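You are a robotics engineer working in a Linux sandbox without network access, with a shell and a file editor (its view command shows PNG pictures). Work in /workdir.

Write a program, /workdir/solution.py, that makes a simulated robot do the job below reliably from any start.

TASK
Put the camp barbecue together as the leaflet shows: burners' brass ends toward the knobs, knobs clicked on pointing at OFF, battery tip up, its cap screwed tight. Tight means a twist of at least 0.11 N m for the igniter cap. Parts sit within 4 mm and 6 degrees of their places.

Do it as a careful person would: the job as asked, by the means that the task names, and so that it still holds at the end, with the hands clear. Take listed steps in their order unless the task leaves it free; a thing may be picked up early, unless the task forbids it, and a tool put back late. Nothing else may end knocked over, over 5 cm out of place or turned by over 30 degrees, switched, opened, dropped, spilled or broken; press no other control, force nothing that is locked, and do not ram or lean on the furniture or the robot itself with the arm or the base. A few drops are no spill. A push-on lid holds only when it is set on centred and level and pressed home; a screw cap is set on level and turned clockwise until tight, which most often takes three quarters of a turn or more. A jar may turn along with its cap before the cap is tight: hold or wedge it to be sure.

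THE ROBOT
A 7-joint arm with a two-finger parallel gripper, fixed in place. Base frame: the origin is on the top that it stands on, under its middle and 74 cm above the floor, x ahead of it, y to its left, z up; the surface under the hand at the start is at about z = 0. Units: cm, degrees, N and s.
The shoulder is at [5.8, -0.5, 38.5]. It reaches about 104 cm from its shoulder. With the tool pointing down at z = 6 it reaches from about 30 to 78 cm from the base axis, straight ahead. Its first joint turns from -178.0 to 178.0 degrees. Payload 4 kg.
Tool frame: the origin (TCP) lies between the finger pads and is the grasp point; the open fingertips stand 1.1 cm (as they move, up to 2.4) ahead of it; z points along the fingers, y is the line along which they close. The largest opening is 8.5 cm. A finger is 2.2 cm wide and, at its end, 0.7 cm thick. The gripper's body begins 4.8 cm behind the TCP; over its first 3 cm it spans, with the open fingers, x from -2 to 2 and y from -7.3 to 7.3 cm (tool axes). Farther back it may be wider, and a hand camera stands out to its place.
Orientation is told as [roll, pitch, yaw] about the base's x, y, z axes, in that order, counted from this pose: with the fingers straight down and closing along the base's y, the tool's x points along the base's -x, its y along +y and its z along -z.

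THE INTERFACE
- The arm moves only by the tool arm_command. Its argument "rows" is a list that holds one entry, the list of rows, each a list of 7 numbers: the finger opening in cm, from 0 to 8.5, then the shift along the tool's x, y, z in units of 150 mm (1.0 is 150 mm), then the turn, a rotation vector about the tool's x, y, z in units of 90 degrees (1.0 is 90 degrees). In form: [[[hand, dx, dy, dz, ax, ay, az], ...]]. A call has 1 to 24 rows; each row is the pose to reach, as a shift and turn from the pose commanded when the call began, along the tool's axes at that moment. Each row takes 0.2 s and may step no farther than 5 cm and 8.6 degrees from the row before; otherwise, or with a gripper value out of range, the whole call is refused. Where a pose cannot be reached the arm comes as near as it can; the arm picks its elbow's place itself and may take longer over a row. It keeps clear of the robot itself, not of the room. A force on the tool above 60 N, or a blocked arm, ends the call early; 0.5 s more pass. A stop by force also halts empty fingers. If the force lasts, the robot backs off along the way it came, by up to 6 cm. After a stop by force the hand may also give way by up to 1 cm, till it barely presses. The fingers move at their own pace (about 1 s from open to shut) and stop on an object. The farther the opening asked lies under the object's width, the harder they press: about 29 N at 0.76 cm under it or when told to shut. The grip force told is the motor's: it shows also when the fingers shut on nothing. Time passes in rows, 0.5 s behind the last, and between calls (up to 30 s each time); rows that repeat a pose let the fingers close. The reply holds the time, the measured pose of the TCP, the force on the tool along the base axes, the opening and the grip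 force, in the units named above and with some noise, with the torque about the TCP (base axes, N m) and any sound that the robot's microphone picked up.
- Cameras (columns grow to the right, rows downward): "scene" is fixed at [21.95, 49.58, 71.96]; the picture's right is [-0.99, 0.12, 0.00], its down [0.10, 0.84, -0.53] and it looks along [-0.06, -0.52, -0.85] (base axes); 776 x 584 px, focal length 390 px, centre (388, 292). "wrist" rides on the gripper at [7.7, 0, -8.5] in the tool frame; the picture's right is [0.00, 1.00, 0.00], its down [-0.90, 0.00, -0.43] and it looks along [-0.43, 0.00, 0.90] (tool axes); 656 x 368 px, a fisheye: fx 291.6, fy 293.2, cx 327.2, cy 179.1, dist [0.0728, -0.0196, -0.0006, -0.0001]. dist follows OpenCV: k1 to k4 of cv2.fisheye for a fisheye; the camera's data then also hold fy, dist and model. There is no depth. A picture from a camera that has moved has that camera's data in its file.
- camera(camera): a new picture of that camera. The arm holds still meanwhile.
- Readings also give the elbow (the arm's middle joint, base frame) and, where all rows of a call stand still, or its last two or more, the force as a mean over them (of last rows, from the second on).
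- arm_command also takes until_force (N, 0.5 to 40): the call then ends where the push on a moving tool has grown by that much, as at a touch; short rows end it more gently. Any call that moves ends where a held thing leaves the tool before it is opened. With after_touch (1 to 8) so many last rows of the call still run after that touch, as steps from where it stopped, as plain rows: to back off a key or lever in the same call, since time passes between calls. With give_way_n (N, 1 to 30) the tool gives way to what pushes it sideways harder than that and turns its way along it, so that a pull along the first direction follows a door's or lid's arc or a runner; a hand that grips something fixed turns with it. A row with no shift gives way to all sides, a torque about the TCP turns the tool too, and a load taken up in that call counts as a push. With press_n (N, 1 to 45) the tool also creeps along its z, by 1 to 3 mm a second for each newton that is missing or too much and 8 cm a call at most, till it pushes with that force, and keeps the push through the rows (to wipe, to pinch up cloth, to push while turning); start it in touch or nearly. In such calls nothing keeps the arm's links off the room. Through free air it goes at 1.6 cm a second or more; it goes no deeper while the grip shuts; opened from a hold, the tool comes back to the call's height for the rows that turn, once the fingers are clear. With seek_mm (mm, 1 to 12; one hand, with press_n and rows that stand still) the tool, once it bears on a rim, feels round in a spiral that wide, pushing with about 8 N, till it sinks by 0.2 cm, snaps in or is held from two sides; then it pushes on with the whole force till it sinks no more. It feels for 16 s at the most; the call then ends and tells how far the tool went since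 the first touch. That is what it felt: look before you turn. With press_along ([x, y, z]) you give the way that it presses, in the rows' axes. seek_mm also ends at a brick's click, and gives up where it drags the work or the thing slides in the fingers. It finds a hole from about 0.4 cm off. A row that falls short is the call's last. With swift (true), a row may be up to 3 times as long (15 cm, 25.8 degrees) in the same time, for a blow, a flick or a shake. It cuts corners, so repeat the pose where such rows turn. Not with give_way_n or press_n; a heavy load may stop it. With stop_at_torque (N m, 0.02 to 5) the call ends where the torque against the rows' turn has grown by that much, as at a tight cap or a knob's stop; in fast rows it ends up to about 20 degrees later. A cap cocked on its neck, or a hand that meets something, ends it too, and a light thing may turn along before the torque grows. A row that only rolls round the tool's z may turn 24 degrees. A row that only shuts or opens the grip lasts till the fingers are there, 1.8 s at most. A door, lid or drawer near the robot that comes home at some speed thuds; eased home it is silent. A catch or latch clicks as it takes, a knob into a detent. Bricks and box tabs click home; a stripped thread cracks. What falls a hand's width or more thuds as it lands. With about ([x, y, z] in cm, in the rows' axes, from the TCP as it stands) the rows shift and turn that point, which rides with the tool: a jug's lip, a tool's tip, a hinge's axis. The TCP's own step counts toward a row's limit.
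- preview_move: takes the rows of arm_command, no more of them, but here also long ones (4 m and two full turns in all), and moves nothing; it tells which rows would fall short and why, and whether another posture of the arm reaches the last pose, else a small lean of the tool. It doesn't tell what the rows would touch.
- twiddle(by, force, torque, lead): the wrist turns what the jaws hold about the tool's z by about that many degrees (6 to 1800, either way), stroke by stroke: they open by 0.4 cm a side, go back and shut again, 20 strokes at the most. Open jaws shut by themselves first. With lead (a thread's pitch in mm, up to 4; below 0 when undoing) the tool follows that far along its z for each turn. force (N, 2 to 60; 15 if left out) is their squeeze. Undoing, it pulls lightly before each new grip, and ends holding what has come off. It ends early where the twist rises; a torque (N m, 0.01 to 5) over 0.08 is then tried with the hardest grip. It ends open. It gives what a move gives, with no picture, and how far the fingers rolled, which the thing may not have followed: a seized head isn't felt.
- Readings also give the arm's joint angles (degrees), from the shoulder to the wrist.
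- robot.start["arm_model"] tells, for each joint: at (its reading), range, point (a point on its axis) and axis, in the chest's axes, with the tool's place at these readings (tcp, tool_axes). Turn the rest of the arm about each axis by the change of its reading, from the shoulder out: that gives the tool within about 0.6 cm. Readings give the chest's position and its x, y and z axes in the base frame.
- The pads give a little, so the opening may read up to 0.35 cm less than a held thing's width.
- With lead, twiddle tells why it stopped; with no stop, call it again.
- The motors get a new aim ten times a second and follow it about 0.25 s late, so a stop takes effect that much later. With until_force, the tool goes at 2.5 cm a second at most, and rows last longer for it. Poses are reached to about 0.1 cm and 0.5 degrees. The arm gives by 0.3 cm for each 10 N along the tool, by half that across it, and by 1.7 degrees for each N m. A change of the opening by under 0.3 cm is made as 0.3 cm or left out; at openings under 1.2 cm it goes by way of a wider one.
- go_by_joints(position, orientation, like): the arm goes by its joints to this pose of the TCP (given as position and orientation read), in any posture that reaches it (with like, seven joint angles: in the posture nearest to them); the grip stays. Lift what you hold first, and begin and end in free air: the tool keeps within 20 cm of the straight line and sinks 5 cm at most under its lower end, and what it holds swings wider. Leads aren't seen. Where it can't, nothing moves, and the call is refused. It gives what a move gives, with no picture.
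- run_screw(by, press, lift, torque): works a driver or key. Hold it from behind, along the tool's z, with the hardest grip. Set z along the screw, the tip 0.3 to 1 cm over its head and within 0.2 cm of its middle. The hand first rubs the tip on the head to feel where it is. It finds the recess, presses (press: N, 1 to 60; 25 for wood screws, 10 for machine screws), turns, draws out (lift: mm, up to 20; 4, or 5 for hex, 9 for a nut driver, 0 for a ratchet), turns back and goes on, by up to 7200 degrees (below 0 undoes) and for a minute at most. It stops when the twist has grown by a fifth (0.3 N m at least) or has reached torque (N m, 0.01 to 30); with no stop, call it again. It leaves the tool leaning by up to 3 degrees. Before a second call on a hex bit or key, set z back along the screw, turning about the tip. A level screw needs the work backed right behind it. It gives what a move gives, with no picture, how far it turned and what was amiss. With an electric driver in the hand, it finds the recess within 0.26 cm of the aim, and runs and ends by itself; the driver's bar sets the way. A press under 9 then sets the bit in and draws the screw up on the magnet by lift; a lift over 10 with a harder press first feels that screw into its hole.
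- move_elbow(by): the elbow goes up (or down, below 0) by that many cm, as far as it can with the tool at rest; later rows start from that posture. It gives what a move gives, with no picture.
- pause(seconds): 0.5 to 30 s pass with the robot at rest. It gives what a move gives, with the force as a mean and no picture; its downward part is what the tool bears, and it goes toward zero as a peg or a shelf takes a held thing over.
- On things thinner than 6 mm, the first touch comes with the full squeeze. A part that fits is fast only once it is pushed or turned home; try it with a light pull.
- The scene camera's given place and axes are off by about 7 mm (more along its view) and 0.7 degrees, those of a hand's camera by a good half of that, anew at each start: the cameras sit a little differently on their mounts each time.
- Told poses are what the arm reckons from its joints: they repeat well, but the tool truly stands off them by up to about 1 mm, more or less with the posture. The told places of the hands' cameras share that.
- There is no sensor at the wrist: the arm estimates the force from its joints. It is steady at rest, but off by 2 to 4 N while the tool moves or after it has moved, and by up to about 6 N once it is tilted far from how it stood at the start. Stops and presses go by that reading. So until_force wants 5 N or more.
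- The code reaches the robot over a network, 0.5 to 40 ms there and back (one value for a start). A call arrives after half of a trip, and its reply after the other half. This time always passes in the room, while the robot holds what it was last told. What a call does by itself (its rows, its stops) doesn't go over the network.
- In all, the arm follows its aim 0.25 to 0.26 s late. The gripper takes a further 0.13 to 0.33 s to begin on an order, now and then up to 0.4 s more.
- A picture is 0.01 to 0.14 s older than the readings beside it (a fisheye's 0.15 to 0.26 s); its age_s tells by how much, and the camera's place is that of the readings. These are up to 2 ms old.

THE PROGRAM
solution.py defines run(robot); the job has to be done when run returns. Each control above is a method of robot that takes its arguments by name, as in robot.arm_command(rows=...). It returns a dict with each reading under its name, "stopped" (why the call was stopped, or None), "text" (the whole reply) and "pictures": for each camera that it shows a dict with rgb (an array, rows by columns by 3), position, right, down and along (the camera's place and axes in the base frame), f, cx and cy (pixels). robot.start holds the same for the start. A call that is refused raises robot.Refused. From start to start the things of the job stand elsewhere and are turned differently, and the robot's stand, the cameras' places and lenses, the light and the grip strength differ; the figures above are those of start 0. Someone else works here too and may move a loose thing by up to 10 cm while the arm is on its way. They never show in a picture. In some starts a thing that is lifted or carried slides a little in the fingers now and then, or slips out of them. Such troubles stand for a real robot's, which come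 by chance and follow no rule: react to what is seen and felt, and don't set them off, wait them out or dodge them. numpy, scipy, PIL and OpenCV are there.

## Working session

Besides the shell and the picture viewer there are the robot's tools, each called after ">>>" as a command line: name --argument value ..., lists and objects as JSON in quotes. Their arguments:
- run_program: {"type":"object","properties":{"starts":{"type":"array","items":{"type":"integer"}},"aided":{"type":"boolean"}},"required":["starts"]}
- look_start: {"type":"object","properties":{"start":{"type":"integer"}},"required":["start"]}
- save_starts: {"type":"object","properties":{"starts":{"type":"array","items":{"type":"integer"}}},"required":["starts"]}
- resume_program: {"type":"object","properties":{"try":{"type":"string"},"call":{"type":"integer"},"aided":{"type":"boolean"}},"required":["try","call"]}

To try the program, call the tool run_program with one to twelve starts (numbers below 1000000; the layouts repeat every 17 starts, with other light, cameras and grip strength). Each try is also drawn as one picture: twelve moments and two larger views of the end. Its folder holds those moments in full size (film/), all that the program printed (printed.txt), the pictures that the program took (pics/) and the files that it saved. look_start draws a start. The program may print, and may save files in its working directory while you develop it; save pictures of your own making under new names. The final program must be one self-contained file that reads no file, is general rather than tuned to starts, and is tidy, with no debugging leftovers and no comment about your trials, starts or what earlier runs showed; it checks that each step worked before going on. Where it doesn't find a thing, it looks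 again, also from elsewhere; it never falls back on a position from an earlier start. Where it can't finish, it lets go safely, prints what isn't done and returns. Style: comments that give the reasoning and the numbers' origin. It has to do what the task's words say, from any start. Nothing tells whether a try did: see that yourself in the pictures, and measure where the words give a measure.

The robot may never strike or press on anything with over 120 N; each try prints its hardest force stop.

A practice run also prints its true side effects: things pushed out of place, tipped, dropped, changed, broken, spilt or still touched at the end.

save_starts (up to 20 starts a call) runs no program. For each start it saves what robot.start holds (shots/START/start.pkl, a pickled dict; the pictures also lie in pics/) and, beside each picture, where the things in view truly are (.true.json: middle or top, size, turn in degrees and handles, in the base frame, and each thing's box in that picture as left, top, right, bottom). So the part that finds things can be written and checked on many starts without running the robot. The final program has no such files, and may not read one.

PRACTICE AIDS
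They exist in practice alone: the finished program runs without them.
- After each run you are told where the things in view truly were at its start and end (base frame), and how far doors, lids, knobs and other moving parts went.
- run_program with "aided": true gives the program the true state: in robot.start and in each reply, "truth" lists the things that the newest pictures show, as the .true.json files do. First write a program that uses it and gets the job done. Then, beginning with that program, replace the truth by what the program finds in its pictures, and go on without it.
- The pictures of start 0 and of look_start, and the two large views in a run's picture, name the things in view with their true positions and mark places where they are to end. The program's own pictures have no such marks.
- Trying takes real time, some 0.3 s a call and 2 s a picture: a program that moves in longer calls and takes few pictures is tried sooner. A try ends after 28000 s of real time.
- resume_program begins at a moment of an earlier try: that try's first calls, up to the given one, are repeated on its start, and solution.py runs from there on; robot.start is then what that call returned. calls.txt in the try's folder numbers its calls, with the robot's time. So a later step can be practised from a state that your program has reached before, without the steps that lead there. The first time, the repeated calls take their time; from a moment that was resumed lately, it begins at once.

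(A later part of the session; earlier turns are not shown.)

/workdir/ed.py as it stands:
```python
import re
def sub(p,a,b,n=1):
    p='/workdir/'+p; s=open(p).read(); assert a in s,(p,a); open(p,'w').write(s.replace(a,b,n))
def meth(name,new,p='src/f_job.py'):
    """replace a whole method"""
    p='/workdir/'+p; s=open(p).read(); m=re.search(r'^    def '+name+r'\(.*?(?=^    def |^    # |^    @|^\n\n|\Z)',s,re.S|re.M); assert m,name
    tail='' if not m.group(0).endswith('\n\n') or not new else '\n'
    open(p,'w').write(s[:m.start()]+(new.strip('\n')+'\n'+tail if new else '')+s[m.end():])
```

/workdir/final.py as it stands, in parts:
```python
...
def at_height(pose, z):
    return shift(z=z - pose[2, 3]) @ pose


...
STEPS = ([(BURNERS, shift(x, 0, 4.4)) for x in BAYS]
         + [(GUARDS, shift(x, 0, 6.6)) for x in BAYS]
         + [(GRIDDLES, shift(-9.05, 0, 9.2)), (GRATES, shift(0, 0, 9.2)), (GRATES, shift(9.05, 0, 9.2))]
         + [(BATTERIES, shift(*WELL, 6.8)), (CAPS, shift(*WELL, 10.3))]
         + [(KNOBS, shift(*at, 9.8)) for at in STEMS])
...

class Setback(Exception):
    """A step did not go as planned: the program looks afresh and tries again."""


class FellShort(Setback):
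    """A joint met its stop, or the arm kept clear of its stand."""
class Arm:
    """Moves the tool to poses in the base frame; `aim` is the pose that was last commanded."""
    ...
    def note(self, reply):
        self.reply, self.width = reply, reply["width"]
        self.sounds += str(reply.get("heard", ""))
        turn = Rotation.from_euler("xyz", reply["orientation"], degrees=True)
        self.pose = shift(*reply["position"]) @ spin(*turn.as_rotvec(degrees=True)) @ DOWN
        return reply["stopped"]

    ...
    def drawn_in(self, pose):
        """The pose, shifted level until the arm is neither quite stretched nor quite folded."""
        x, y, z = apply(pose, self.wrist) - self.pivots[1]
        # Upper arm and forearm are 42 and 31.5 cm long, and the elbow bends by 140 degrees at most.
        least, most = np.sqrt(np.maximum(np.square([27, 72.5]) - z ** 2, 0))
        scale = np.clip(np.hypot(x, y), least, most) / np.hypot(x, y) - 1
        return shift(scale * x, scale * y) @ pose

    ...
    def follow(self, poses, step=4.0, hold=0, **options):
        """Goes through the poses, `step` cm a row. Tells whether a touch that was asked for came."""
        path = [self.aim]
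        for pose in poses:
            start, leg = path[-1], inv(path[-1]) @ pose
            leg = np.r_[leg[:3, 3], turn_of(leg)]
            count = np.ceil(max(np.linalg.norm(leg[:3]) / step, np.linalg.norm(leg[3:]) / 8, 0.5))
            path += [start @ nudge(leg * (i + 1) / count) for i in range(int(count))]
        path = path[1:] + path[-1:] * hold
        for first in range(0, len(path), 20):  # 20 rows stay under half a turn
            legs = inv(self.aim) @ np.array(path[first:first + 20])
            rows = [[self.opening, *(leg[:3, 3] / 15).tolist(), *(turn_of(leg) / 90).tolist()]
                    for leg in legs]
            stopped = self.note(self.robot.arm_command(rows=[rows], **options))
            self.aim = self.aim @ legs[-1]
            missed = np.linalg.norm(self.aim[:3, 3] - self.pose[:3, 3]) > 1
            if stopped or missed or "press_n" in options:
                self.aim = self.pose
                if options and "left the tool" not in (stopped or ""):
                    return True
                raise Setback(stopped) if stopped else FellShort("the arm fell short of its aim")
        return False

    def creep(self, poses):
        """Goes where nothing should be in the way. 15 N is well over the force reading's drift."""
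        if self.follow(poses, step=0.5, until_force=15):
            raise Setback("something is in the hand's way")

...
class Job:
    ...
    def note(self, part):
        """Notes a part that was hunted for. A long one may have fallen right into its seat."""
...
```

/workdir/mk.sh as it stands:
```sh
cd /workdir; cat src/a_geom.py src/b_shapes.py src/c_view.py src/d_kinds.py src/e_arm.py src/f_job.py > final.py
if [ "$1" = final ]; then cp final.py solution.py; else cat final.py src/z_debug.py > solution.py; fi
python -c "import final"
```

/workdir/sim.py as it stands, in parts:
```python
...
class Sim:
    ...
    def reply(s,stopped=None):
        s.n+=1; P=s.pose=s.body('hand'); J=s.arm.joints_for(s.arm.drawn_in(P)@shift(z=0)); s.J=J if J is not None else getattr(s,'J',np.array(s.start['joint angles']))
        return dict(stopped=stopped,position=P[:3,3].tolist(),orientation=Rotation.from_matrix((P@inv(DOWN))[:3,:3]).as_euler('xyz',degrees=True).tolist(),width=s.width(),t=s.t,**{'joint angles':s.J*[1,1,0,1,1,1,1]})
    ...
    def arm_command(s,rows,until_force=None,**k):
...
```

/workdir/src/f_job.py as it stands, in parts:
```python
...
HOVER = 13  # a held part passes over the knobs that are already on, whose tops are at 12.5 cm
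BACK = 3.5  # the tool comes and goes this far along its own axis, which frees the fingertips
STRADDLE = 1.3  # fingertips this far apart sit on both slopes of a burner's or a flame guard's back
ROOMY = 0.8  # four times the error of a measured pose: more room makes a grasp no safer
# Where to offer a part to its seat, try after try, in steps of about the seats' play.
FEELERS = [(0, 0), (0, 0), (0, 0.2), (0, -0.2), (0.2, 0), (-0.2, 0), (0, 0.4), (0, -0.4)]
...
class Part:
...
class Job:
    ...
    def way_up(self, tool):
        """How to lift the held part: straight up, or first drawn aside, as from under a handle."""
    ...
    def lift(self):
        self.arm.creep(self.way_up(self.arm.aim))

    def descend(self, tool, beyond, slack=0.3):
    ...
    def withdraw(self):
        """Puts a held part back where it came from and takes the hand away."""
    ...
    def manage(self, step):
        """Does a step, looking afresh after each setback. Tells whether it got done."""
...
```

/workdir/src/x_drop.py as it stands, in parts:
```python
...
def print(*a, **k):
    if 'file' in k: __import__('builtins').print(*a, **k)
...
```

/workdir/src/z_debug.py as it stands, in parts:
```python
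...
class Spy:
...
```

>>> run_program --starts '[158,160,161,162,163,164,165,166]' --aided true

```text
start 158: the program ran to its end; ended at 657 s after 398 calls; force stops 0; side effects: cb cell is still touched; picture: runs/038_start158/film.png
truly, at the start (base frame, cm): camp barbecue middle [39.6, -6.0, 5.5], turned 134.0 degrees; burner tube middle [35.9, 19.3, 0.8], turned 131.0 degrees; burner tube middle [31.5, 22.2, 0.8], turned 132.0 degrees; burner tube middle [26.7, 24.8, 0.8], turned 139.0 degrees; flame guard middle [20.5, 27.5, 1.1], turned 142.0 degrees; flame guard middle [5.8, 29.7, 1.1], turned 130.0 degrees; flame guard middle [4.5, 45.3, 1.1], turned -20.0 degrees; griddle plate middle [66.8, -12.9, 1.1], turned 141.0 degrees; grill grate middle [74.6, -23.5, 0.6], turned 144.0 degrees; grill grate middle [86.2, -40.9, 0.6], turned -177.0 degrees; igniter battery middle [14.1, 0.0, 2.5], turned 59.0 degrees; gas knob middle [63.1, -0.1, 1.4], turned 170.0 degrees; gas knob middle [54.1, 9.4, 1.4], turned 89.0 degrees; gas knob middle [48.6, 14.8, 1.4], turned 32.0 degrees; igniter cap middle [46.1, 19.8, 1.5], turned -46.0 degrees
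truly, at the end (base frame, cm): camp barbecue middle [39.6, -6.0, 5.5], turned 134.0 degrees; burner tube middle [43.3, -14.9, 5.2], turned 134.0 degrees; burner tube middle [37.0, -8.4, 5.2], turned 134.0 degrees; flame guard middle [30.7, -1.9, 7.7], turned 134.0 degrees; flame guard middle [37.1, -8.5, 7.7], turned -46.0 degrees; griddle plate middle [43.3, -15.0, 10.3], turned -46.0 degrees; grill grate middle [37.1, -8.5, 9.8], turned 134.0 degrees; grill grate middle [30.8, -2.0, 9.8], turned -46.0 degrees; igniter battery middle [14.1, 0.0, 4.7], turned 58.0 degrees; gas knob middle [63.1, -0.1, 1.4], turned 170.0 degrees; gas knob middle [54.1, 9.4, 1.4], turned 89.0 degrees; gas knob middle [48.6, 14.8, 1.4], turned 32.0 degrees; igniter cap middle [46.1, 19.8, 1.5], turned -46.0 degrees; battery block middle [23.0, 9.6, 1.1], turned 135.0 degrees
Looking again, since something is in the hand's way
Looking again, since the arm fell short of its aim
Looking again, since the arm fell short of its aim
Looking again, since the arm fell short of its aim
Looking again, since the arm fell short of its aim
Looking again, since the arm fell short of its aim
Looking again, since the arm fell short of its aim
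Looking again, since the arm fell short of its aim
Looking again, since the arm fell short of its aim
Looking again, since the arm fell short of its aim
Looking again, since the arm fell short of its aim
Looking again, since the arm fell short of its aim
Not done: battery, igniter cap, knob, knob, knob
The hand may not be clear, since the arm fell short of its aim

start 160: the program ran to its end; ended at 1088 s after 623 calls; force stops 0; side effects: none; picture: runs/038_start160/film.png
truly, at the start (base frame, cm): camp barbecue middle [46.1, -6.7, 5.5], turned 136.0 degrees; burner tube middle [38.3, 17.9, 0.8], turned 141.0 degrees; burner tube middle [40.0, 33.5, 0.8], turned -143.0 degrees; burner tube middle [28.6, 18.1, 0.8], turned -57.0 degrees; flame guard middle [25.9, 26.8, 1.1], turned 142.0 degrees; flame guard middle [24.0, 34.7, 1.1], turned 135.0 degrees; flame guard middle [8.9, 41.1, 1.1], turned 116.0 degrees; griddle plate middle [67.3, -19.8, 1.1], turned 139.0 degrees; grill grate middle [82.0, -24.6, 0.6], turned 133.0 degrees; grill grate middle [88.2, -37.5, 0.6], turned 150.0 degrees; igniter battery middle [24.4, 5.8, 2.5], turned 155.0 degrees; gas knob middle [68.3, -4.5, 1.4], turned 153.0 degrees; gas knob middle [65.5, 5.8, 1.4], turned 103.0 degrees; gas knob middle [55.3, 12.0, 1.4], turned 180.0 degrees; igniter cap middle [47.8, 17.1, 1.5], turned -95.0 degrees; battery block middle [30.1, 9.6, 1.1], turned 135.0 degrees
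truly, at the end (base frame, cm): camp barbecue middle [46.1, -6.7, 5.5], turned 136.0 degrees; burner tube middle [43.6, -9.3, 5.2], turned 136.0 degrees; flame guard middle [43.7, -9.3, 7.7], turned 136.0 degrees; flame guard middle [37.2, -3.0, 7.7], turned 136.0 degrees; flame guard middle [50.1, -15.6, 7.7], turned 136.0 degrees; griddle plate middle [50.2, -15.6, 10.3], turned -44.0 degrees; grill grate middle [43.7, -9.3, 9.8], turned 136.0 degrees; grill grate middle [37.2, -3.0, 9.8], turned 136.0 degrees; gas knob middle [50.9, 1.9, 11.2], turned 136.0 degrees; gas knob middle [55.6, -2.6, 11.2], turned 136.0 degrees; gas knob middle [60.3, -7.2, 11.2], turned 136.0 degrees; igniter cap middle [45.3, 7.3, 11.2], turned -131.0 degrees; battery block middle [30.1, 9.6, 1.1], turned 135.0 degrees
Looking again, since stopped in row 10: the held thing left the tool; the commanded pose is now the measured one
The barbecue is put together.

start 161: the program ran to its end; ended at 890 s after 508 calls; force stops 0; side effects: none; picture: runs/038_start161/film.png
truly, at the start (base frame, cm): camp barbecue middle [44.4, 5.8, 5.5], turned 133.0 degrees; burner tube middle [37.8, 28.6, 0.8], turned 136.0 degrees; burner tube middle [33.2, 31.2, 0.8], turned 137.0 degrees; burner tube middle [28.4, 35.5, 0.8], turned -26.0 degrees; flame guard middle [24.4, 42.2, 1.1], turned 134.0 degrees; flame guard middle [14.1, 42.4, 1.1], turned 133.0 degrees; flame guard middle [6.7, 52.9, 1.1], turned 165.0 degrees; griddle plate middle [66.0, -6.8, 1.1], turned 131.0 degrees; grill grate middle [79.8, -14.1, 0.6], turned 134.0 degrees; grill grate middle [88.4, -27.6, 0.6], turned 171.0 degrees; igniter battery middle [21.5, 21.6, 2.5], turned 34.0 degrees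; gas knob middle [68.3, 11.1, 1.4], turned 145.0 degrees; gas knob middle [61.2, 14.9, 1.4], turned 126.0 degrees; gas knob middle [55.5, 19.9, 1.4], turned -72.0 degrees; igniter cap middle [48.1, 30.4, 1.5], turned 23.0 degrees
truly, at the end (base frame, cm): camp barbecue middle [44.4, 5.8, 5.5], turned 133.0 degrees; burner tube middle [41.8, 3.3, 5.2], turned 133.0 degrees; flame guard middle [47.9, -3.2, 7.7], turned 133.0 degrees; flame guard middle [41.7, 3.3, 7.7], turned 133.0 degrees; flame guard middle [35.7, 9.9, 7.7], turned 133.0 degrees; griddle plate middle [48.0, -3.3, 10.3], turned -47.0 degrees; grill grate middle [41.8, 3.4, 9.8], turned 133.0 degrees; grill grate middle [35.6, 10.0, 9.8], turned 133.0 degrees; gas knob middle [54.1, 9.3, 11.2], turned 133.0 degrees; gas knob middle [58.5, 4.5, 11.2], turned 133.0 degrees; gas knob middle [49.7, 14.1, 11.2], turned 133.0 degrees; igniter cap middle [44.3, 19.8, 11.2], turned 53.0 degrees; battery block middle [26.5, 20.2, 1.1], turned 135.0 degrees
The barbecue is put together.

start 162: the program ran to its end; ended at 1006 s after 566 calls; force stops 0; side effects: none; picture: runs/038_start162/film.png
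truly, at the start (base frame, cm): camp barbecue middle [44.7, -0.7, 5.5], turned 137.0 degrees; burner tube middle [41.4, 25.1, 0.8], turned 136.0 degrees; burner tube middle [36.4, 26.5, 0.8], turned 137.0 degrees; burner tube middle [36.0, 33.8, 0.8], turned 141.0 degrees; flame guard middle [26.4, 34.4, 1.1], turned 141.0 degrees; flame guard middle [18.3, 38.7, 1.1], turned 126.0 degrees; flame guard middle [4.1, 43.2, 1.1], turned -69.0 degrees; griddle plate middle [72.5, -6.7, 1.1], turned 135.0 degrees; grill grate middle [79.4, -22.3, 0.6], turned -29.0 degrees; grill grate middle [95.3, -30.9, 0.6], turned -67.0 degrees; igniter battery middle [22.6, 17.7, 2.5], turned 105.0 degrees; gas knob middle [66.4, 3.5, 1.4], turned 46.0 degrees; gas knob middle [63.4, 15.4, 1.4], turned 70.0 degrees; gas knob middle [55.9, 16.8, 1.4], turned 167.0 degrees; igniter cap middle [47.3, 21.9, 1.5], turned 46.0 degrees; battery block middle [30.0, 16.6, 1.1], turned 135.0 degrees
truly, at the end (base frame, cm): camp barbecue middle [44.7, -0.7, 5.5], turned 137.0 degrees; flame guard middle [42.4, -3.4, 7.7], turned 137.0 degrees; flame guard middle [35.8, 2.8, 7.7], turned -43.0 degrees; griddle plate middle [49.0, -9.5, 10.3], turned -43.0 degrees; grill grate middle [42.4, -3.3, 9.8], turned -43.0 degrees; grill grate middle [35.6, 2.8, 9.8], turned -43.0 degrees; gas knob middle [49.3, 7.9, 11.2], turned 137.0 degrees; gas knob middle [54.1, 3.5, 11.2], turned 137.0 degrees; gas knob middle [58.9, -0.9, 11.2], turned 137.0 degrees; igniter cap middle [43.6, 13.3, 11.2], turned 49.0 degrees; battery block middle [30.0, 16.6, 1.1], turned 135.0 degrees
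The barbecue is put together.

start 163: the program ran to its end; ended at 914 s after 515 calls; force stops 0; side effects: none; picture: runs/038_start163/film.png
truly, at the start (base frame, cm): camp barbecue middle [37.6, -8.8, 5.5], turned 133.0 degrees; burner tube middle [36.4, 20.9, 0.8], turned 138.0 degrees; burner tube middle [32.3, 24.6, 0.8], turned 134.0 degrees; burner tube middle [26.3, 26.1, 0.8], turned 130.0 degrees; flame guard middle [21.4, 30.0, 1.1], turned 134.0 degrees; flame guard middle [13.6, 33.5, 1.1], turned 127.0 degrees; flame guard middle [1.9, 39.6, 1.1], turned 104.0 degrees; griddle plate middle [65.0, -15.4, 1.1], turned 136.0 degrees; grill grate middle [71.3, -27.7, 0.6], turned 151.0 degrees; grill grate middle [85.9, -40.0, 0.6], turned -159.0 degrees; igniter battery middle [28.0, 12.5, 2.5], turned 34.0 degrees; gas knob middle [56.2, 0.9, 1.4], turned -39.0 degrees; gas knob middle [44.4, 9.7, 1.4], turned 133.0 degrees; gas knob middle [39.3, 15.0, 1.4], turned 139.0 degrees; igniter cap middle [45.9, 19.8, 1.5], turned 136.0 degrees
truly, at the end (base frame, cm): camp barbecue middle [37.6, -8.8, 5.5], turned 133.0 degrees; burner tube middle [41.2, -17.8, 5.2], turned 134.0 degrees; burner tube middle [35.0, -11.3, 5.2], turned 134.0 degrees; flame guard middle [34.8, -11.4, 7.7], turned 133.0 degrees; flame guard middle [28.8, -4.7, 7.7], turned 134.0 degrees; griddle plate middle [41.3, -17.8, 10.3], turned 134.0 degrees; grill grate middle [35.1, -11.3, 9.8], turned 134.0 degrees; grill grate middle [28.8, -4.8, 9.8], turned 134.0 degrees; gas knob middle [42.7, -0.5, 11.2], turned 133.0 degrees; gas knob middle [51.7, -9.9, 11.2], turned 134.0 degrees; gas knob middle [47.2, -5.2, 11.2], turned 133.0 degrees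; igniter cap middle [37.4, 5.2, 11.2], turned -131.0 degrees; battery block middle [23.0, 9.6, 1.1], turned 135.0 degrees
The barbecue is put together.

start 164: the program ran to its end; ended at 997 s after 562 calls; force stops 0; side effects: none; picture: runs/038_start164/film.png
truly, at the start (base frame, cm): camp barbecue middle [46.6, 0.3, 5.5], turned 135.0 degrees; burner tube middle [41.3, 24.4, 0.8], turned 137.0 degrees; burner tube middle [38.3, 29.3, 0.8], turned 139.0 degrees; burner tube middle [32.8, 31.6, 0.8], turned 131.0 degrees; flame guard middle [27.5, 35.4, 1.1], turned 128.0 degrees; flame guard middle [24.0, 41.8, 1.1], turned 135.0 degrees; flame guard middle [18.8, 55.9, 1.1], turned 23.0 degrees; griddle plate middle [73.2, -5.9, 1.1], turned 134.0 degrees; grill grate middle [78.7, -16.7, 0.6], turned 132.0 degrees; grill grate middle [90.6, -32.5, 0.6], turned 78.0 degrees; igniter battery middle [26.3, 9.4, 2.5], turned -104.0 degrees; gas knob middle [69.5, 8.2, 1.4], turned 13.0 degrees; gas knob middle [61.2, 10.4, 1.4], turned 153.0 degrees; gas knob middle [58.5, 16.9, 1.4], turned 159.0 degrees; igniter cap middle [48.5, 21.8, 1.5], turned 45.0 degrees; battery block middle [30.0, 16.6, 1.1], turned 135.0 degrees
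truly, at the end (base frame, cm): camp barbecue middle [46.6, 0.3, 5.5], turned 135.0 degrees; burner tube middle [44.0, -2.3, 5.2], turned 135.0 degrees; flame guard middle [44.2, -2.3, 7.7], turned 135.0 degrees; flame guard middle [37.7, 4.2, 7.7], turned -45.0 degrees; griddle plate middle [50.5, -8.7, 10.3], turned -45.0 degrees; grill grate middle [44.1, -2.3, 9.8], turned 135.0 degrees; grill grate middle [37.8, 4.1, 9.8], turned 135.0 degrees; gas knob middle [51.6, 8.7, 11.2], turned 135.0 degrees; gas knob middle [60.7, -0.5, 11.2], turned 135.0 degrees; gas knob middle [56.2, 4.1, 11.2], turned 135.0 degrees; igniter cap middle [46.1, 14.3, 11.2], turned 47.0 degrees; battery block middle [30.0, 16.6, 1.1], turned 135.0 degrees
Looking again, since the burner is no longer where it lay
The barbecue is put together.

start 165: the program ran to its end; ended at 1126 s after 630 calls; force stops 0; side effects: none; picture: runs/038_start165/film.png
truly, at the start (base frame, cm): camp barbecue middle [41.1, -4.9, 5.5], turned 137.0 degrees; burner tube middle [32.6, 17.2, 0.8], turned 134.0 degrees; burner tube middle [31.7, 22.9, 0.8], turned 138.0 degrees; burner tube middle [28.2, 27.7, 0.8], turned 122.0 degrees; flame guard middle [22.6, 32.0, 1.1], turned 137.0 degrees; flame guard middle [13.0, 35.7, 1.1], turned 138.0 degrees; flame guard middle [4.7, 44.7, 1.1], turned -49.0 degrees; griddle plate middle [67.1, -13.2, 1.1], turned 134.0 degrees; grill grate middle [73.8, -22.1, 0.6], turned 135.0 degrees; grill grate middle [80.1, -39.6, 0.6], turned 101.0 degrees; igniter battery middle [18.4, -6.1, 2.5], turned -68.0 degrees; gas knob middle [63.8, -2.6, 1.4], turned 114.0 degrees; gas knob middle [57.9, 2.8, 1.4], turned 149.0 degrees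; gas knob middle [49.4, 12.6, 1.4], turned 46.0 degrees; igniter cap middle [55.1, 10.2, 1.5], turned 114.0 degrees; leaflet middle [54.8, -52.1, 13.3], turned 144.0 degrees
truly, at the end (base frame, cm): camp barbecue middle [41.1, -4.9, 5.5], turned 137.0 degrees; flame guard middle [38.6, -7.5, 7.7], turned 136.0 degrees; flame guard middle [32.2, -1.3, 7.7], turned -44.0 degrees; griddle plate middle [45.2, -13.7, 10.3], turned -44.0 degrees; grill grate middle [38.6, -7.6, 9.8], turned 136.0 degrees; grill grate middle [32.2, -1.3, 9.8], turned 137.0 degrees; gas knob middle [50.5, -0.7, 11.2], turned 136.0 degrees; gas knob middle [55.2, -5.2, 11.2], turned 136.0 degrees; gas knob middle [45.8, 3.7, 11.2], turned 139.0 degrees; igniter cap middle [40.1, 9.1, 11.2], turned 175.0 degrees; battery block middle [23.0, 9.6, 1.1], turned 135.0 degrees
Looking again, since stopped in row 7: the held thing left the tool; the commanded pose is now the measured one
Looking again, since stopped in row 1: the held thing left the tool; the commanded pose is now the measured one
The barbecue is put together.

start 166: the program ran to its end; ended at 1269 s after 713 calls; force stops 0; side effects: none; picture: runs/038_start166/film.png
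truly, at the start (base frame, cm): camp barbecue middle [37.7, -6.3, 5.5], turned 134.0 degrees; burner tube middle [39.8, 28.8, 0.8], turned 43.0 degrees; burner tube middle [31.8, 21.7, 0.8], turned -56.0 degrees; burner tube middle [24.5, 23.4, 0.8], turned 137.0 degrees; flame guard middle [16.9, 24.4, 1.1], turned 137.0 degrees; flame guard middle [9.1, 30.8, 1.1], turned 123.0 degrees; flame guard middle [5.1, 41.5, 1.1], turned -31.0 degrees; griddle plate middle [64.3, -13.7, 1.1], turned 130.0 degrees; grill grate middle [74.1, -21.4, 0.6], turned 144.0 degrees; grill grate middle [87.7, -38.0, 0.6], turned -96.0 degrees; igniter battery middle [18.8, 13.2, 2.5], turned 147.0 degrees; gas knob middle [58.9, -2.9, 1.4], turned 167.0 degrees; gas knob middle [57.2, 7.4, 1.4], turned -37.0 degrees; gas knob middle [53.5, 2.7, 1.4], turned -47.0 degrees; igniter cap middle [45.8, 13.2, 1.5], turned 155.0 degrees; battery block middle [23.0, 9.6, 1.1], turned 135.0 degrees
truly, at the end (base frame, cm): camp barbecue middle [37.7, -6.3, 5.5], turned 134.0 degrees; flame guard middle [35.2, -8.6, 7.7], turned 134.0 degrees; flame guard middle [28.9, -2.2, 7.7], turned 134.0 degrees; griddle plate middle [41.4, -15.3, 10.3], turned -46.0 degrees; grill grate middle [35.2, -8.8, 9.8], turned 134.0 degrees; grill grate middle [28.9, -2.2, 9.8], turned 134.0 degrees; gas knob middle [42.8, 2.1, 11.2], turned 134.0 degrees; gas knob middle [51.8, -7.2, 11.2], turned 134.0 degrees; gas knob middle [47.3, -2.6, 11.2], turned 134.0 degrees; igniter cap middle [37.4, 7.7, 11.2], turned -175.0 degrees; battery block middle [23.0, 9.6, 1.1], turned 135.0 degrees
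Looking again, since stopped in row 9: the held thing left the tool; the commanded pose is now the measured one
Looking again, since the flame guard is no longer where it lay
Looking again, since stopped in row 7: the held thing left the tool; the commanded pose is now the measured one
The barbecue is put together.
```

```bash
cd /workdir; tail -32 runs/038_start158/log.txt | cut -c1-220; tail -36 runs/038_start158/err.txt | cut -c1-200; ls runs/038_start158 | tail -8; cat runs/038_start158/calls.txt | tail -32 | cut -c1-200
```

```text
  plan #332 t555 cpu0.1 ('grate', array([-35.2, -10.1,  54.7]), 'w4.64 at[0.  0.2] yaw90 pitch8 lean8 rest0 cost0.1 room0.8', array([  9. ,   0. ,   9.1,   0. ,   0. , 180. ]))
     confirms remeasure 0.69
  remeasure #337 t568 cpu0.3 v47 true [0.   0.06] -0.0 t0
  descend #341 t573 cpu0.0 0.02 [0.2, 0.5, 1.7]
  take #342 t575 cpu0.4 4.64 23.6
     truth v48 grill grate [-0.07 -0.04  0.01] tilt 0
     fit measure_held [-0.02 -0.01 -0.02  0.04 -0.03 -0.04] 0.33
     confirms measure_held 0.32
     fit track_barbecue [0.   0.01 0.  ] 0.53
     confirms track_barbecue 0.6
  descend #355 t598 cpu0.0 0.05 [0.9, 0.6, 0.3]
     truth v49 grill grate [ -0.1    0.     0.   179.92] tilt 0
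     fit check_seat [-0.06 -0.05  0.01  0.23  0.19  0.3 ] 0.26
  check_seat #362 t606 cpu0.1 ===== 9
  plan #362 t606 cpu1.0 ('battery', array([22. , 10.7,  0. ]), 'w1.36 at[-0.1 -0.9] yaw-96 pitch40 lean40 rest0 cost0.4 room0.4', array([  10.3,  -13. ,    6.8,   -0. ,   -0. , -150. ]))
     confirms remeasure 0.3
  remeasure #367 t616 cpu0.1 v50 true [-0.04 -0.03] -75.1 t0
  descend #372 t621 cpu0.0 0.01 [-0.8, 1.0, 1.6]
  take #373 t622 cpu0.3 1.36 24.2
!! SETBACK install 374 something is in the hand's way [14.81  0.59  7.96] 1.36 [22. 10.  8.]
!! SETBACK withdraw 376 the arm fell short of its aim [14.82  0.59  7.94] 1.36 [22. 10.  8.]
!! SETBACK withdraw 378 the arm fell short of its aim [14.82  0.59  7.94] 1.36 [22. 10.  8.]
!! SETBACK withdraw 380 the arm fell short of its aim [14.82  0.59  7.94] 1.36 [22. 10.  8.]
!! SETBACK withdraw 382 the arm fell short of its aim [14.82  0.59  7.94] 1.36 [22. 10.  8.]
!! SETBACK withdraw 384 the arm fell short of its aim [14.82  0.59  7.94] 1.36 [22. 10.  8.]
!! SETBACK withdraw 386 the arm fell short of its aim [14.82  0.59  7.94] 1.36 [22. 10.  8.]
!! SETBACK withdraw 388 the arm fell short of its aim [14.82  0.59  7.94] 1.36 [22. 10.  8.]
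!! SETBACK withdraw 390 the arm fell short of its aim [14.82  0.59  7.94] 1.36 [22. 10.  8.]
!! SETBACK withdraw 392 the arm fell short of its aim [14.82  0.59  7.94] 1.36 [22. 10.  8.]
!! SETBACK withdraw 394 the arm fell short of its aim [14.82  0.59  7.94] 1.36 [22. 10.  8.]
!! SETBACK withdraw 396 the arm fell short of its aim [14.82  0.59  7.94] 1.36 [22. 10.  8.]
!! SETBACK withdraw 398 the arm fell short of its aim [14.82  0.59  7.94] 1.36 [22. 10.  8.]
351 follow settle [ 0.   0.  -1.7] err [0.04 0.05 0.06] [ 0.1  0.1 -0.3] [  13   30   15  137   -6   20 -131] 592.8 
352 rest settle [0. 0. 0.] err [0.03 0.04 0.04] [ 0.1  0.1 -0.3] [  13   30   15  137   -6   19 -131] 593.9 
353 follow settle [-0. -0. -0.] err [0.02 0.04 0.03] [0.1 0.1 0.2] [  13   30   15  138   -6   19 -130] 594.6 
354 follow descend [-0.   0.  -0.6] err [ 0.07 -0.02  0.01] [0.1 0.1 0.2] [  13   31   14  138   -6   18 -130] 595.5 
355 follow descend [ 0.  -0.  -1.5] err [0. 0. 0.] [-0. -0.  0.] [  12   34   13  138   -7   14 -130] 598.0 T
356 grip let_go [0. 0. 0.] err [-0.03  0.    0.02] [-0.1  0.1  0.1] [  12   34   13  138   -7   14 -130] 599.1 
357 follow let_go [0.3 0.3 3.5] err [-0.04  0.    0.05] [0.  0.  0.1] [  16   28   17  136   -6   23 -131] 600.4 
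358 follow let_go [-0.  -0.   5.9] err [-0.09  0.    0.03] [ 0.1 -0.1  0.1] [  20   17   22  133   -1   36 -134] 601.4 
359 grip look_down [0. 0. 0.] err [-0.09  0.01 -0.  ] [0.  0.  0.1] [  20   17   22  133   -1   36 -134] 602.9 
360 follow travel [-0.5 -0.4 -0. ] err [ 0.01 -0.01  0.05] [-0.3 -0.3 -0.1] [  12   13   19  139   -8   29 -122] 604.7 
360 raise_elbow look_down [0. 0. 0.] err [ 0.01 -0.01  0.05] [-0.3 -0.3 -0.1] [  12   13   19  139   -8   29 -122] 604.7 
361 rest look [0. 0. 0.] err [-0.02  0.01  0.03] [-0.3 -0.1 -0.1] [  12   13   19  139   -8   29 -122] 605.7 
363 grip take [0. 0. 0.] err [-0.02  0.01  0.03] [-0.3 -0.1 -0.1] [  12   13   19  139   -8   29 -122] 608.5 
364 follow travel [-14.2   3.8  -4.5] err [-0.03 -0.01 -0.01] [-0.2 -0.   0. ] [  44   40   21  136   -4   46 -160] 610.7 
364 raise_elbow take [0. 0. 0.] err [-0.03 -0.01 -0.01] [-0.2 -0.   0. ] [  44   40   21  136   -4   46 -160] 610.7 
365 follow creep [ 0.  0. -8.] err [-0.02 -0.05 -0.02] [-0.1  0.  -0. ] [  42   55   18  134  -13   33 -154] 614.6 
366 rest look [0. 0. 0.] err [-0.   -0.04  0.01] [-0.1 -0.  -0. ] [  42   55   18  134  -13   33 -154] 615.6 
368 follow settle [-0.   0.1  0. ] err [-0.07 -0.04  0.03] [-0.1 -0.  -0. ] [  42   55   18  134  -13   33 -154] 616.5 
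369 rest settle [0. 0. 0.] err [-0.06 -0.04  0.03] [-0.1 -0.  -0. ] [  42   55   18  134  -13   33 -154] 617.5 
370 follow settle [ 0.1  0.  -0. ] err [0.06 0.04 0.01] [-0.1 -0.  -0. ] [  42   55   18  134  -13   33 -154] 618.3 
371 follow descend [-1.8 -1.4 -2.7] err [ 0.   -0.01  0.01] [-0.1  0.  -0. ] [  40   61   16  137  -16   24 -152] 620.4 
372 follow descend [ 0.  0. -0.] err [0.04 0.01 0.01] [-0.1 -0.  -0. ] [  40   61   16  137  -16   24 -152] 621.1 
373 grip take [0. 0. 0.] err [0.04 0.01 0.01] [-0.1 -0.  -0. ] [  40   61   16  137  -16   24 -152] 622.3 
374 follow creep [0.  0.  2.2] err [0. 0. 0.] [-0.  0. -0.] [  41   57   18  138  -15   27 -152] 624.0 T
375 rest withdraw [0. 0. 0.] err [ 0.01  0.   -0.02] [-0.  0. -0.] [  41   57   18  138  -15   27 -152] 626.0 
377 rest withdraw [0. 0. 0.] err [0. 0. 0.] [-0.  0. -0.] [  41   57   18  138  -15   27 -152] 628.8 
379 rest withdraw [0. 0. 0.] err [0. 0. 0.] [-0.  0. -0.] [  41   57   18  138  -15   27 -152] 631.5 
381 rest withdraw [0. 0. 0.] err [0. 0. 0.] [-0.  0. -0.] [  41   57   18  138  -15   27 -152] 634.3 
383 rest withdraw [0. 0. 0.] err [0. 0. 0.] [-0.  0. -0.] [  41   57   18  138  -15   27 -152] 637.1 
385 rest withdraw [0. 0. 0.] err [0. 0. 0.] [-0.  0. -0.] [  41   57   18  138  -15   27 -152] 639.9 
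387 rest withdraw [0. 0. 0.] err [0. 0. 0.] [-0.  0. -0.] [  41   57   18  138  -15   27 -152] 642.6 
389 rest withdraw [0. 0. 0.] err [0. 0. 0.] [-0.  0. -0.] [  41   57   18  138  -15   27 -152] 645.4 
391 rest withdraw [0. 0. 0.] err [0. 0. 0.] [-0.  0. -0.] [  41   57   18  138  -15   27 -152] 648.2 
393 rest withdraw [0. 0. 0.] err [0. 0. 0.] [-0.  0. -0.] [  41   57   18  138  -15   27 -152] 650.9 
395 rest withdraw [0. 0. 0.] err [0. 0. 0.] [-0.  0. -0.] [  41   57   18  138  -15   27 -152] 653.7 
397 rest withdraw [0. 0. 0.] err [0. 0. 0.] [-0.  0. -0.] [  41   57   18  138  -15   27 -152] 656.5 
v043_survey.pkl
v044_survey.pkl
v045_survey.pkl
v046_survey.pkl
v047_remeasure.pkl
v048_lower.pkl
v049_check_seat.pkl
v050_remeasure.pkl
367 615.7 s camera
368 616.5 s arm_command
369 617.5 s pause
370 618.3 s arm_command
371 620.4 s arm_command
372 621.1 s arm_command
373 622.3 s arm_command
374 624.0 s arm_command
375 626.0 s pause
376 626.8 s arm_command
377 628.8 s pause
378 629.5 s arm_command
379 631.5 s pause
380 632.3 s arm_command
381 634.3 s pause
382 635.1 s arm_command
383 637.1 s pause
384 637.8 s arm_command
385 639.9 s pause
386 640.6 s arm_command
387 642.6 s pause
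388 643.4 s arm_command
389 645.4 s pause
390 646.1 s arm_command
391 648.2 s pause
392 648.9 s arm_command
393 650.9 s pause
394 651.7 s arm_command
395 653.7 s pause
396 654.5 s arm_command
397 656.5 s pause
398 657.2 s arm_command
```

View /workdir/runs/038_start158/film.png

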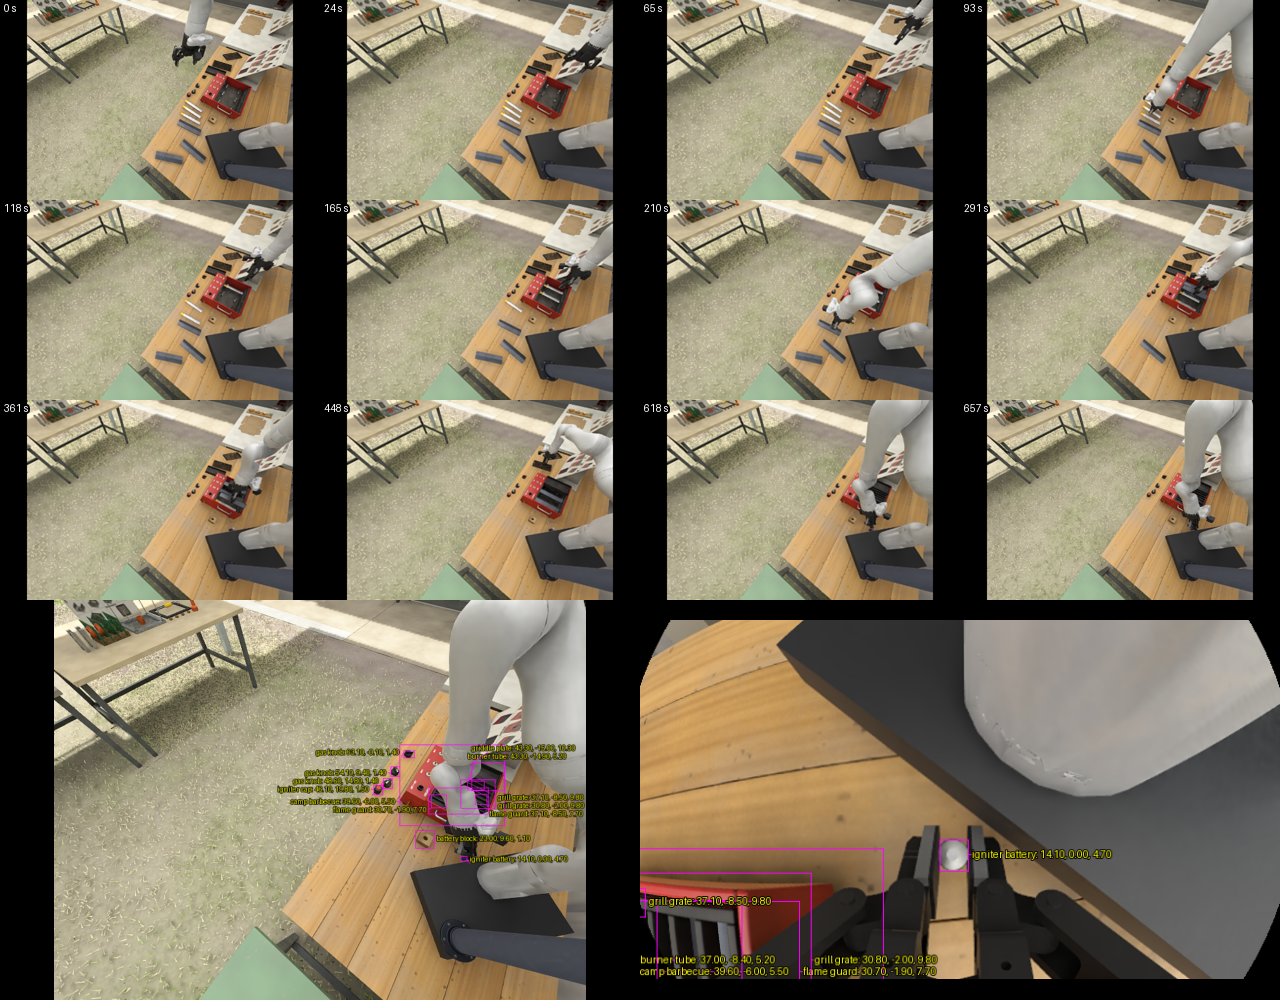

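```bash
cd /workdir; cat > solution.py <<'E'
import numpy as np, sys
sys.path.insert(0,'/workdir')
E
cat final.py > solution.py; cat >> solution.py <<'E'

def run(robot):
    arm = Arm(robot); arm.opening = 0.0
    def rows(d, n):
        return [[[0.0, *((arm.pose[:3, :3].T @ np.array(d)) * (i + 1) / n / 15).tolist(), 0, 0, 0] for i in range(n)]]
    back = -arm.pose[:3, 2]
    for d in ([0, 0, 3.5], back * 3.5, [3, 0, 0], [2, 0, 3], [1, 0, 3.5]):
        print(np.round(d, 1), robot.preview_move(rows=rows(d, 7))['text'][:500])
    r = robot.arm_command(rows=rows([0, 0, 3.5], 7), until_force=15); arm.note(r); print(r['text'][:900])
    r = robot.arm_command(rows=rows([0, 0, 3.5], 4)); arm.note(r); print(r['text'][:900])
    r = robot.arm_command(rows=rows(back * 3.5, 4)); arm.note(r); print(r['text'][:900])
    r = robot.arm_command(rows=rows([0, 0, 8], 4)); arm.note(r); print(r['text'][:900])
E
```

```text
(no output)
```

>>> resume_program --try "038_start158" --call 373 --aided true

```text
start 158: the program ran to its end; ended at 627 s after 9 calls; force stops 0; side effects: cb cell is still touched; picture: runs/039_start158/film.png
truly, at the start (base frame, cm): camp barbecue middle [39.6, -6.0, 5.5], turned 134.0 degrees; burner tube middle [35.9, 19.3, 0.8], turned 131.0 degrees; burner tube middle [31.5, 22.2, 0.8], turned 132.0 degrees; burner tube middle [26.7, 24.8, 0.8], turned 139.0 degrees; flame guard middle [20.5, 27.5, 1.1], turned 142.0 degrees; flame guard middle [5.8, 29.7, 1.1], turned 130.0 degrees; flame guard middle [4.5, 45.3, 1.1], turned -20.0 degrees; griddle plate middle [66.8, -12.9, 1.1], turned 141.0 degrees; grill grate middle [74.6, -23.5, 0.6], turned 144.0 degrees; grill grate middle [86.2, -40.9, 0.6], turned -177.0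 degrees; igniter battery middle [14.1, 0.0, 2.5], turned 59.0 degrees; gas knob middle [63.1, -0.1, 1.4], turned 170.0 degrees; gas knob middle [54.1, 9.4, 1.4], turned 89.0 degrees; gas knob middle [48.6, 14.8, 1.4], turned 32.0 degrees; igniter cap middle [46.1, 19.8, 1.5], turned -46.0 degrees
truly, at the end (base frame, cm): camp barbecue middle [39.6, -6.0, 5.5], turned 134.0 degrees; burner tube middle [43.3, -14.9, 5.2], turned 134.0 degrees; flame guard middle [43.4, -15.0, 7.7], turned 134.0 degrees; flame guard middle [30.7, -1.9, 7.7], turned 134.0 degrees; flame guard middle [37.1, -8.5, 7.7], turned -46.0 degrees; griddle plate middle [43.3, -15.0, 10.3], turned -46.0 degrees; grill grate middle [37.1, -8.5, 9.8], turned 134.0 degrees; grill grate middle [30.8, -2.0, 9.8], turned -46.0 degrees; igniter battery middle [15.9, 1.4, 15.4], turned 59.0 degrees; gas knob middle [63.1, -0.1, 1.4], turned 170.0 degrees; gas knob middle [54.1, 9.4, 1.4], turned 89.0 degrees; gas knob middle [48.6, 14.8, 1.4], turned 32.0 degrees; igniter cap middle [46.1, 19.8, 1.5], turned -46.0 degrees; battery block middle [23.0, 9.6, 1.1], turned 135.0 degrees
[0.  0.  3.5] would fall short: row 5, 6, 7 (row 5: the arm would meet the robot's body; short by 0.3 cm and 0.0 degrees; no clear posture reaches the last pose from here; it does with the tool turned by [-9.0, -7.0, 10.0] degrees about the base axes)
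[1.8 1.4 2.7] every row is in reach
[3 0 0] every row is in reach
[2 0 3] every row is in reach
[1.  0.  3.5] every row is in reach
t: 624.0
position: [14.82, 0.59, 7.96]
orientation: [-0.1, 40.0, 38.0]
wrist_force: [-0.7, 0.3, 1.1]
torque: [-0.05, -0.21, 0.16]
width: 1.36
grip_force: 23.5
joint angles: [41.0, 56.7, 17.7, 137.9, -14.8, 27.4, -152.1]
elbow: [32.99, 22.69, 61.4]
out of reach, approached as far as the arm can: row 5 (row 5: the arm would meet the robot's body; short by 0.3 cm and 0.0 degrees)
joints allow a turn about the tool's z of: [80.0, 0.0]
chest position: [-0.01, 0.03, 38.5]
chest axes: [[1.0, 0.0, 0.0], [0.0, 1.0, 0.0], [0.0, 0.0, 1.0]]
t: 624.7
position: [14.83, 0.59, 7.94]
orientation: [-0.1, 40.0, 38.0]
wrist_force: [-0.6, 0.2, 1.1]
torque: [-0.05, -0.2, 0.15]
width: 1.36
grip_force: 24.0
joint angles: [41.0, 56.7, 17.6, 137.9, -14.8, 27.4, -152.1]
elbow: [32.99, 22.69, 61.4]
out of reach, approached as far as the arm can: row 1 (row 1: the arm would meet the robot's body; short by 0.9 cm and 0.0 degrees)
joints allow a turn about the tool's z of: [80.0, 0.0]
chest position: [-0.01, 0.03, 38.5]
chest axes: [[1.0, 0.0, 0.0], [0.0, 1.0, 0.0], [0.0, 0.0, 1.0]]
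t: 626.0
position: [16.53, 1.96, 10.68]
orientation: [-0.1, 40.0, 38.1]
wrist_force: [-0.7, -0.6, -0.5]
torque: [-0.2, -0.09, 0.07]
width: 1.36
grip_force: 23.7
joint angles: [43.2, 51.0, 19.9, 135.0, -11.6, 36.2, -154.9]
elbow: [30.3, 22.11, 64.8]
joints allow a turn about the tool's z of: [110.0, -360.0]
chest position: [-0.01, 0.03, 38.5]
chest axes: [[1.0, 0.0, 0.0], [0.0, 1.0, 0.0], [0.0, 0.0, 1.0]]
t: 627.4
position: [16.58, 1.96, 18.65]
orientation: [-0.1, 40.0, 37.9]
wrist_force: [-0.1, 0.3, -0.8]
torque: [-0.3, 0.29, 0.0]
width: 1.36
grip_force: 23.7
joint angles: [48.2, 36.3, 27.0, 135.2, -5.6, 50.7, -157.3]
elbow: [23.22, 18.39, 72.18]
joints allow a turn about the tool's z of: [110.0, -360.0]
chest position: [-0.01, 0.03, 38.5]
chest axes: [[1.0, 0.0, 0.0], [0.0, 1.0, 0.0], [0.0, 0.0, 1.0]]
```

```bash
cd /workdir; export OMP_NUM_THREADS=1 OPENBLAS_NUM_THREADS=1; python - <<'E'
from ed import *
f='src/f_job.py'; e='src/e_arm.py'
sub(f,"BACK = 3.5  # the tool comes and goes this far along its own axis, which frees the fingertips\n","")
sub(e,"class Setback(Exception):","BACK = 3.5  # the tool comes and goes this far along its own axis, which frees the fingertips\n\n\nclass Setback(Exception):")
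sub(e,'''            if stopped or missed or "press_n" in options:
''','''            if missed and "would meet the robot" in self.reply["text"]:  # it gets free the way it came
                self.note(self.robot.arm_command(rows=[[[self.opening, 0, 0, -BACK / 15, 0, 0, 0]]]))
                self.aim = self.pose
                raise FellShort("the hand came too near the robot's stand")
            if stopped or missed or "press_n" in options:
''')
sub(f,'''        self.arm.creep(self.way_up(self.arm.aim))
''','''        with contextlib.suppress(FellShort):  # the arm has then backed out, which lifts the part too
            self.arm.creep(self.way_up(self.arm.aim))
''')
E
sh mk.sh; cat > src/x_resume.py <<'E'

# ---- practice only: go on from a resumed moment with the first N steps done ----
def run(robot):
    robot = Spy(robot); job = Job(robot)
    job.fitted = [Part(*s) for s in STEPS[:FIRST]]
    job.arm.follow([job.arm.drawn_in(at_height(job.arm.aim, 31))])
    for step in range(FIRST, LAST):
        ok = job.manage(step); print(step, ok)
        if not ok: break
    job.withdraw()
E
(cat final.py src/z_debug.py src/x_resume.py; echo "FIRST, LAST = 9, 11") > solution.py; grep -n "model\[\"at\"\]" final.py
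```

```text
914:        self.home_joints = np.array(model["at"])
```

>>> resume_program --try "038_start158" --call 362 --aided true

```text
start 158: the program ran to its end; ended at 863 s after 106 calls; force stops 0; side effects: none; picture: runs/040_start158/film.png
truly, at the start (base frame, cm): camp barbecue middle [39.6, -6.0, 5.5], turned 134.0 degrees; burner tube middle [35.9, 19.3, 0.8], turned 131.0 degrees; burner tube middle [31.5, 22.2, 0.8], turned 132.0 degrees; burner tube middle [26.7, 24.8, 0.8], turned 139.0 degrees; flame guard middle [20.5, 27.5, 1.1], turned 142.0 degrees; flame guard middle [5.8, 29.7, 1.1], turned 130.0 degrees; flame guard middle [4.5, 45.3, 1.1], turned -20.0 degrees; griddle plate middle [66.8, -12.9, 1.1], turned 141.0 degrees; grill grate middle [74.6, -23.5, 0.6], turned 144.0 degrees; grill grate middle [86.2, -40.9, 0.6], turned -177.0 degrees; igniter battery middle [14.1, 0.0, 2.5], turned 59.0 degrees; gas knob middle [63.1, -0.1, 1.4], turned 170.0 degrees; gas knob middle [54.1, 9.4, 1.4], turned 89.0 degrees; gas knob middle [48.6, 14.8, 1.4], turned 32.0 degrees; igniter cap middle [46.1, 19.8, 1.5], turned -46.0 degrees
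truly, at the end (base frame, cm): camp barbecue middle [39.6, -6.0, 5.5], turned 134.0 degrees; burner tube middle [43.3, -14.9, 5.2], turned 134.0 degrees; burner tube middle [37.0, -8.4, 5.2], turned 134.0 degrees; flame guard middle [30.7, -1.9, 7.7], turned 134.0 degrees; flame guard middle [37.1, -8.5, 7.7], turned -46.0 degrees; griddle plate middle [43.3, -15.0, 10.3], turned -46.0 degrees; grill grate middle [37.1, -8.5, 9.8], turned 134.0 degrees; grill grate middle [30.8, -2.0, 9.8], turned -46.0 degrees; gas knob middle [63.1, -0.1, 1.4], turned 170.0 degrees; gas knob middle [54.1, 9.4, 1.4], turned 89.0 degrees; gas knob middle [48.6, 14.8, 1.4], turned 32.0 degrees; igniter cap middle [39.3, 8.1, 11.2], turned 46.0 degrees; battery block middle [23.0, 9.6, 1.1], turned 135.0 degrees
9 True
10 True
```

```bash
cd /workdir; cut -c1-200 runs/040_start158/log.txt; for s in 160 164 165 166; do echo == $s;  grep -E "HUNT|ONEND|SETBACK|rearrange|tug|thud" runs/038_start$s/log.txt | cut -c1-170; done
```

```text
     fit measure_barbecue [-0.16  0.28 -2.03  0.31 -0.05 -0.07 -0.38 -0.07 -0.35] 0.46
  measure_barbecue #16 t628 cpu1.0 [ 37.04  -8.42   0.     0.     0.   133.97] [ 0.31 -0.05 -0.07 -0.38 -0.07 -0.35]
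  survey #37 t654 cpu2.9 batte[22.  10.8 -0. ] [-45.7   9.7  -4. ] MISSING [] leads []
  plan #37 t654 cpu1.1 ('battery', array([22. , 10.8, -0. ]), 'w1.36 at[-0.1 -0.9] yaw-96 pitch40 lean40 rest0 cost0.4 room0.4', array([  10.3,  -13. ,    6.8,   -0. ,   -0. , -150. ]))
     confirms remeasure 0.32
  remeasure #44 t675 cpu0.1 v12 true [-0.04  0.01] -75.0 t0
  descend #49 t680 cpu0.0 -0.0 [-0.9, -0.5, 1.8]
  take #50 t681 cpu0.3 1.36 23.8
     truth v13 igniter battery [ 0.03  0.03 -0.05] tilt 1
     fit measure_held [ 0.    0.    0.05 -0.    0.   -0.  ] 0.55
     fit track_barbecue [-0.01 -0.06  0.  ] 0.55
     confirms track_barbecue 0.55
  descend #64 t709 cpu0.0 0.34 [0.6, 1.0, 0.3]
     truth v14 igniter battery [ -0.05  -0.12   0.   128.03] tilt 0
     fit check_seat [-0.05 -0.08  0.02  0.18 -0.07 -0.02] 0.54
  check_seat #71 t720 cpu0.1 ===== 10
  plan #71 t720 cpu0.1 ('igniter cap', array([ 14.1, -26.1,  -0. ]), 'w2.96 at[0. 0.] yaw-0 pitch0 lean0 rest0 cost0.0 room0.8', array([ 10.3, -13. ,  10.3,   0. ,   0. ,  90. ]))
     confirms remeasure 0.7
  remeasure #76 t730 cpu0.1 v15 true [-0.07  0.  ] 0.0 t0
  descend #81 t736 cpu0.0 0.0 [-0.8, 0.4, 1.4]
  take #82 t738 cpu0.3 3.0 23.6
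     truth v16 igniter cap [0.02 0.05 0.05] tilt 0
     fit measure_held [-0.    0.    0.   -0.   -0.02 -0.  ] 0.49
     fit track_barbecue [-0.03  0.01 -0.  ] 0.28
     confirms track_barbecue 0.28
  descend #92 t753 cpu0.0 -0.03 [-0.7, 0.7, 1.9]
       93 twiddle {'by': 540, 'force': 20, 'torque': 0.2, 'lead': 2} [39.34, 8.15, 13.22] 4.52   540.0
       94 twiddle {'by': 540, 'force': 20, 'torque': 0.2, 'lead': 2} [39.34, 8.09, 12.87] 4.52   540.0
       95 twiddle {'by': 540, 'force': 20, 'torque': 0.2, 'lead': 2} [39.41, 8.15, 12.89] 4.48  the twist at the wrist rose to the torque asked for 2.0
     truth v17 igniter cap [  0.02  -0.04  -0.6  -87.97] tilt 0
     fit check_seat [-0.    0.02  0.02  0.15 -0.03 -0.28] 0.69
  check_seat #103 t858 cpu0.1 ===== 11
  withdraw #106 t862 cpu0.0
== 160
!! SETBACK install 392 stopped in row 10: the held thing left the tool; the commanded pose is now the measured one [ 70.34 -22.24   7.44] 2.48 [-28.  -9.   7.]
  HUNT #449 v73 n4 grate at [-28.  -9.   1.] sure 0.79 [-28.5  -9.3   0.6] tilt 0 | true off 0.1 tilt 0 
== 164
!! SETBACK remeasure 103 the burner is no longer where it lay [42.74 25.94  6.3 ] 3.53 [ 21. -19.   6.]
== 165
!! SETBACK install 77 stopped in row 7: the held thing left the tool; the commanded pose is now the measured one [31.71 22.82  5.75] 0.0 [ 26. -17.   6.]
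  HUNT #134 v30 n4 burner at [ 26. -17.   1.] sure 0.53 [ 25.9 -17.1   0.6] tilt 1 | true off 0.2 tilt 0 
!! SETBACK install 211 stopped in row 1: the held thing left the tool; the commanded pose is now the measured one [ 45.3  -13.64  15.34] 3.36 [-9. -0. 15.]
  HUNT #268 v53 n4 flame guard at [-9. -0.  8.] sure 0.35 [-9.2 -0.1  7.5] tilt 1 | true off 0.2 tilt 0 
== 166
       82 arm_command {} [28.7, 21.11, 15.76] 0.0 thud stopped in row 9: the held thing left the tool; the commanded pose is now the measured one 
!! SETBACK install 82 stopped in row 9: the held thing left the tool; the commanded pose is now the measured one [28.7  21.11 15.76] 0.0 [ 26. -16.  16.]
  HUNT #139 v30 n4 burner at [ 28. -16.   1.] sure 0.56 [ 28.4 -15.6   0.8] tilt 1 | true off 0.1 tilt 0 
!! SETBACK remeasure 212 the flame guard is no longer where it lay [ 9.05 30.68  6.02] 5.59 [47. -8.  6.]
       626 arm_command {} [58.68, -2.55, 17.82] 0.0 thud stopped in row 7: the held thing left the tool; the commanded pose is now the measured one 
!! SETBACK install 626 stopped in row 7: the held thing left the tool; the commanded pose is now the measured one [58.68 -2.55 17.82] 0.0 [-12. -21.  18.]
  HUNT #682 v105 n4 knob at [-12. -21.   1.] sure 0.66 [-12.2 -21.1   1.4] tilt 0 | true off 0.0 tilt 0 
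```

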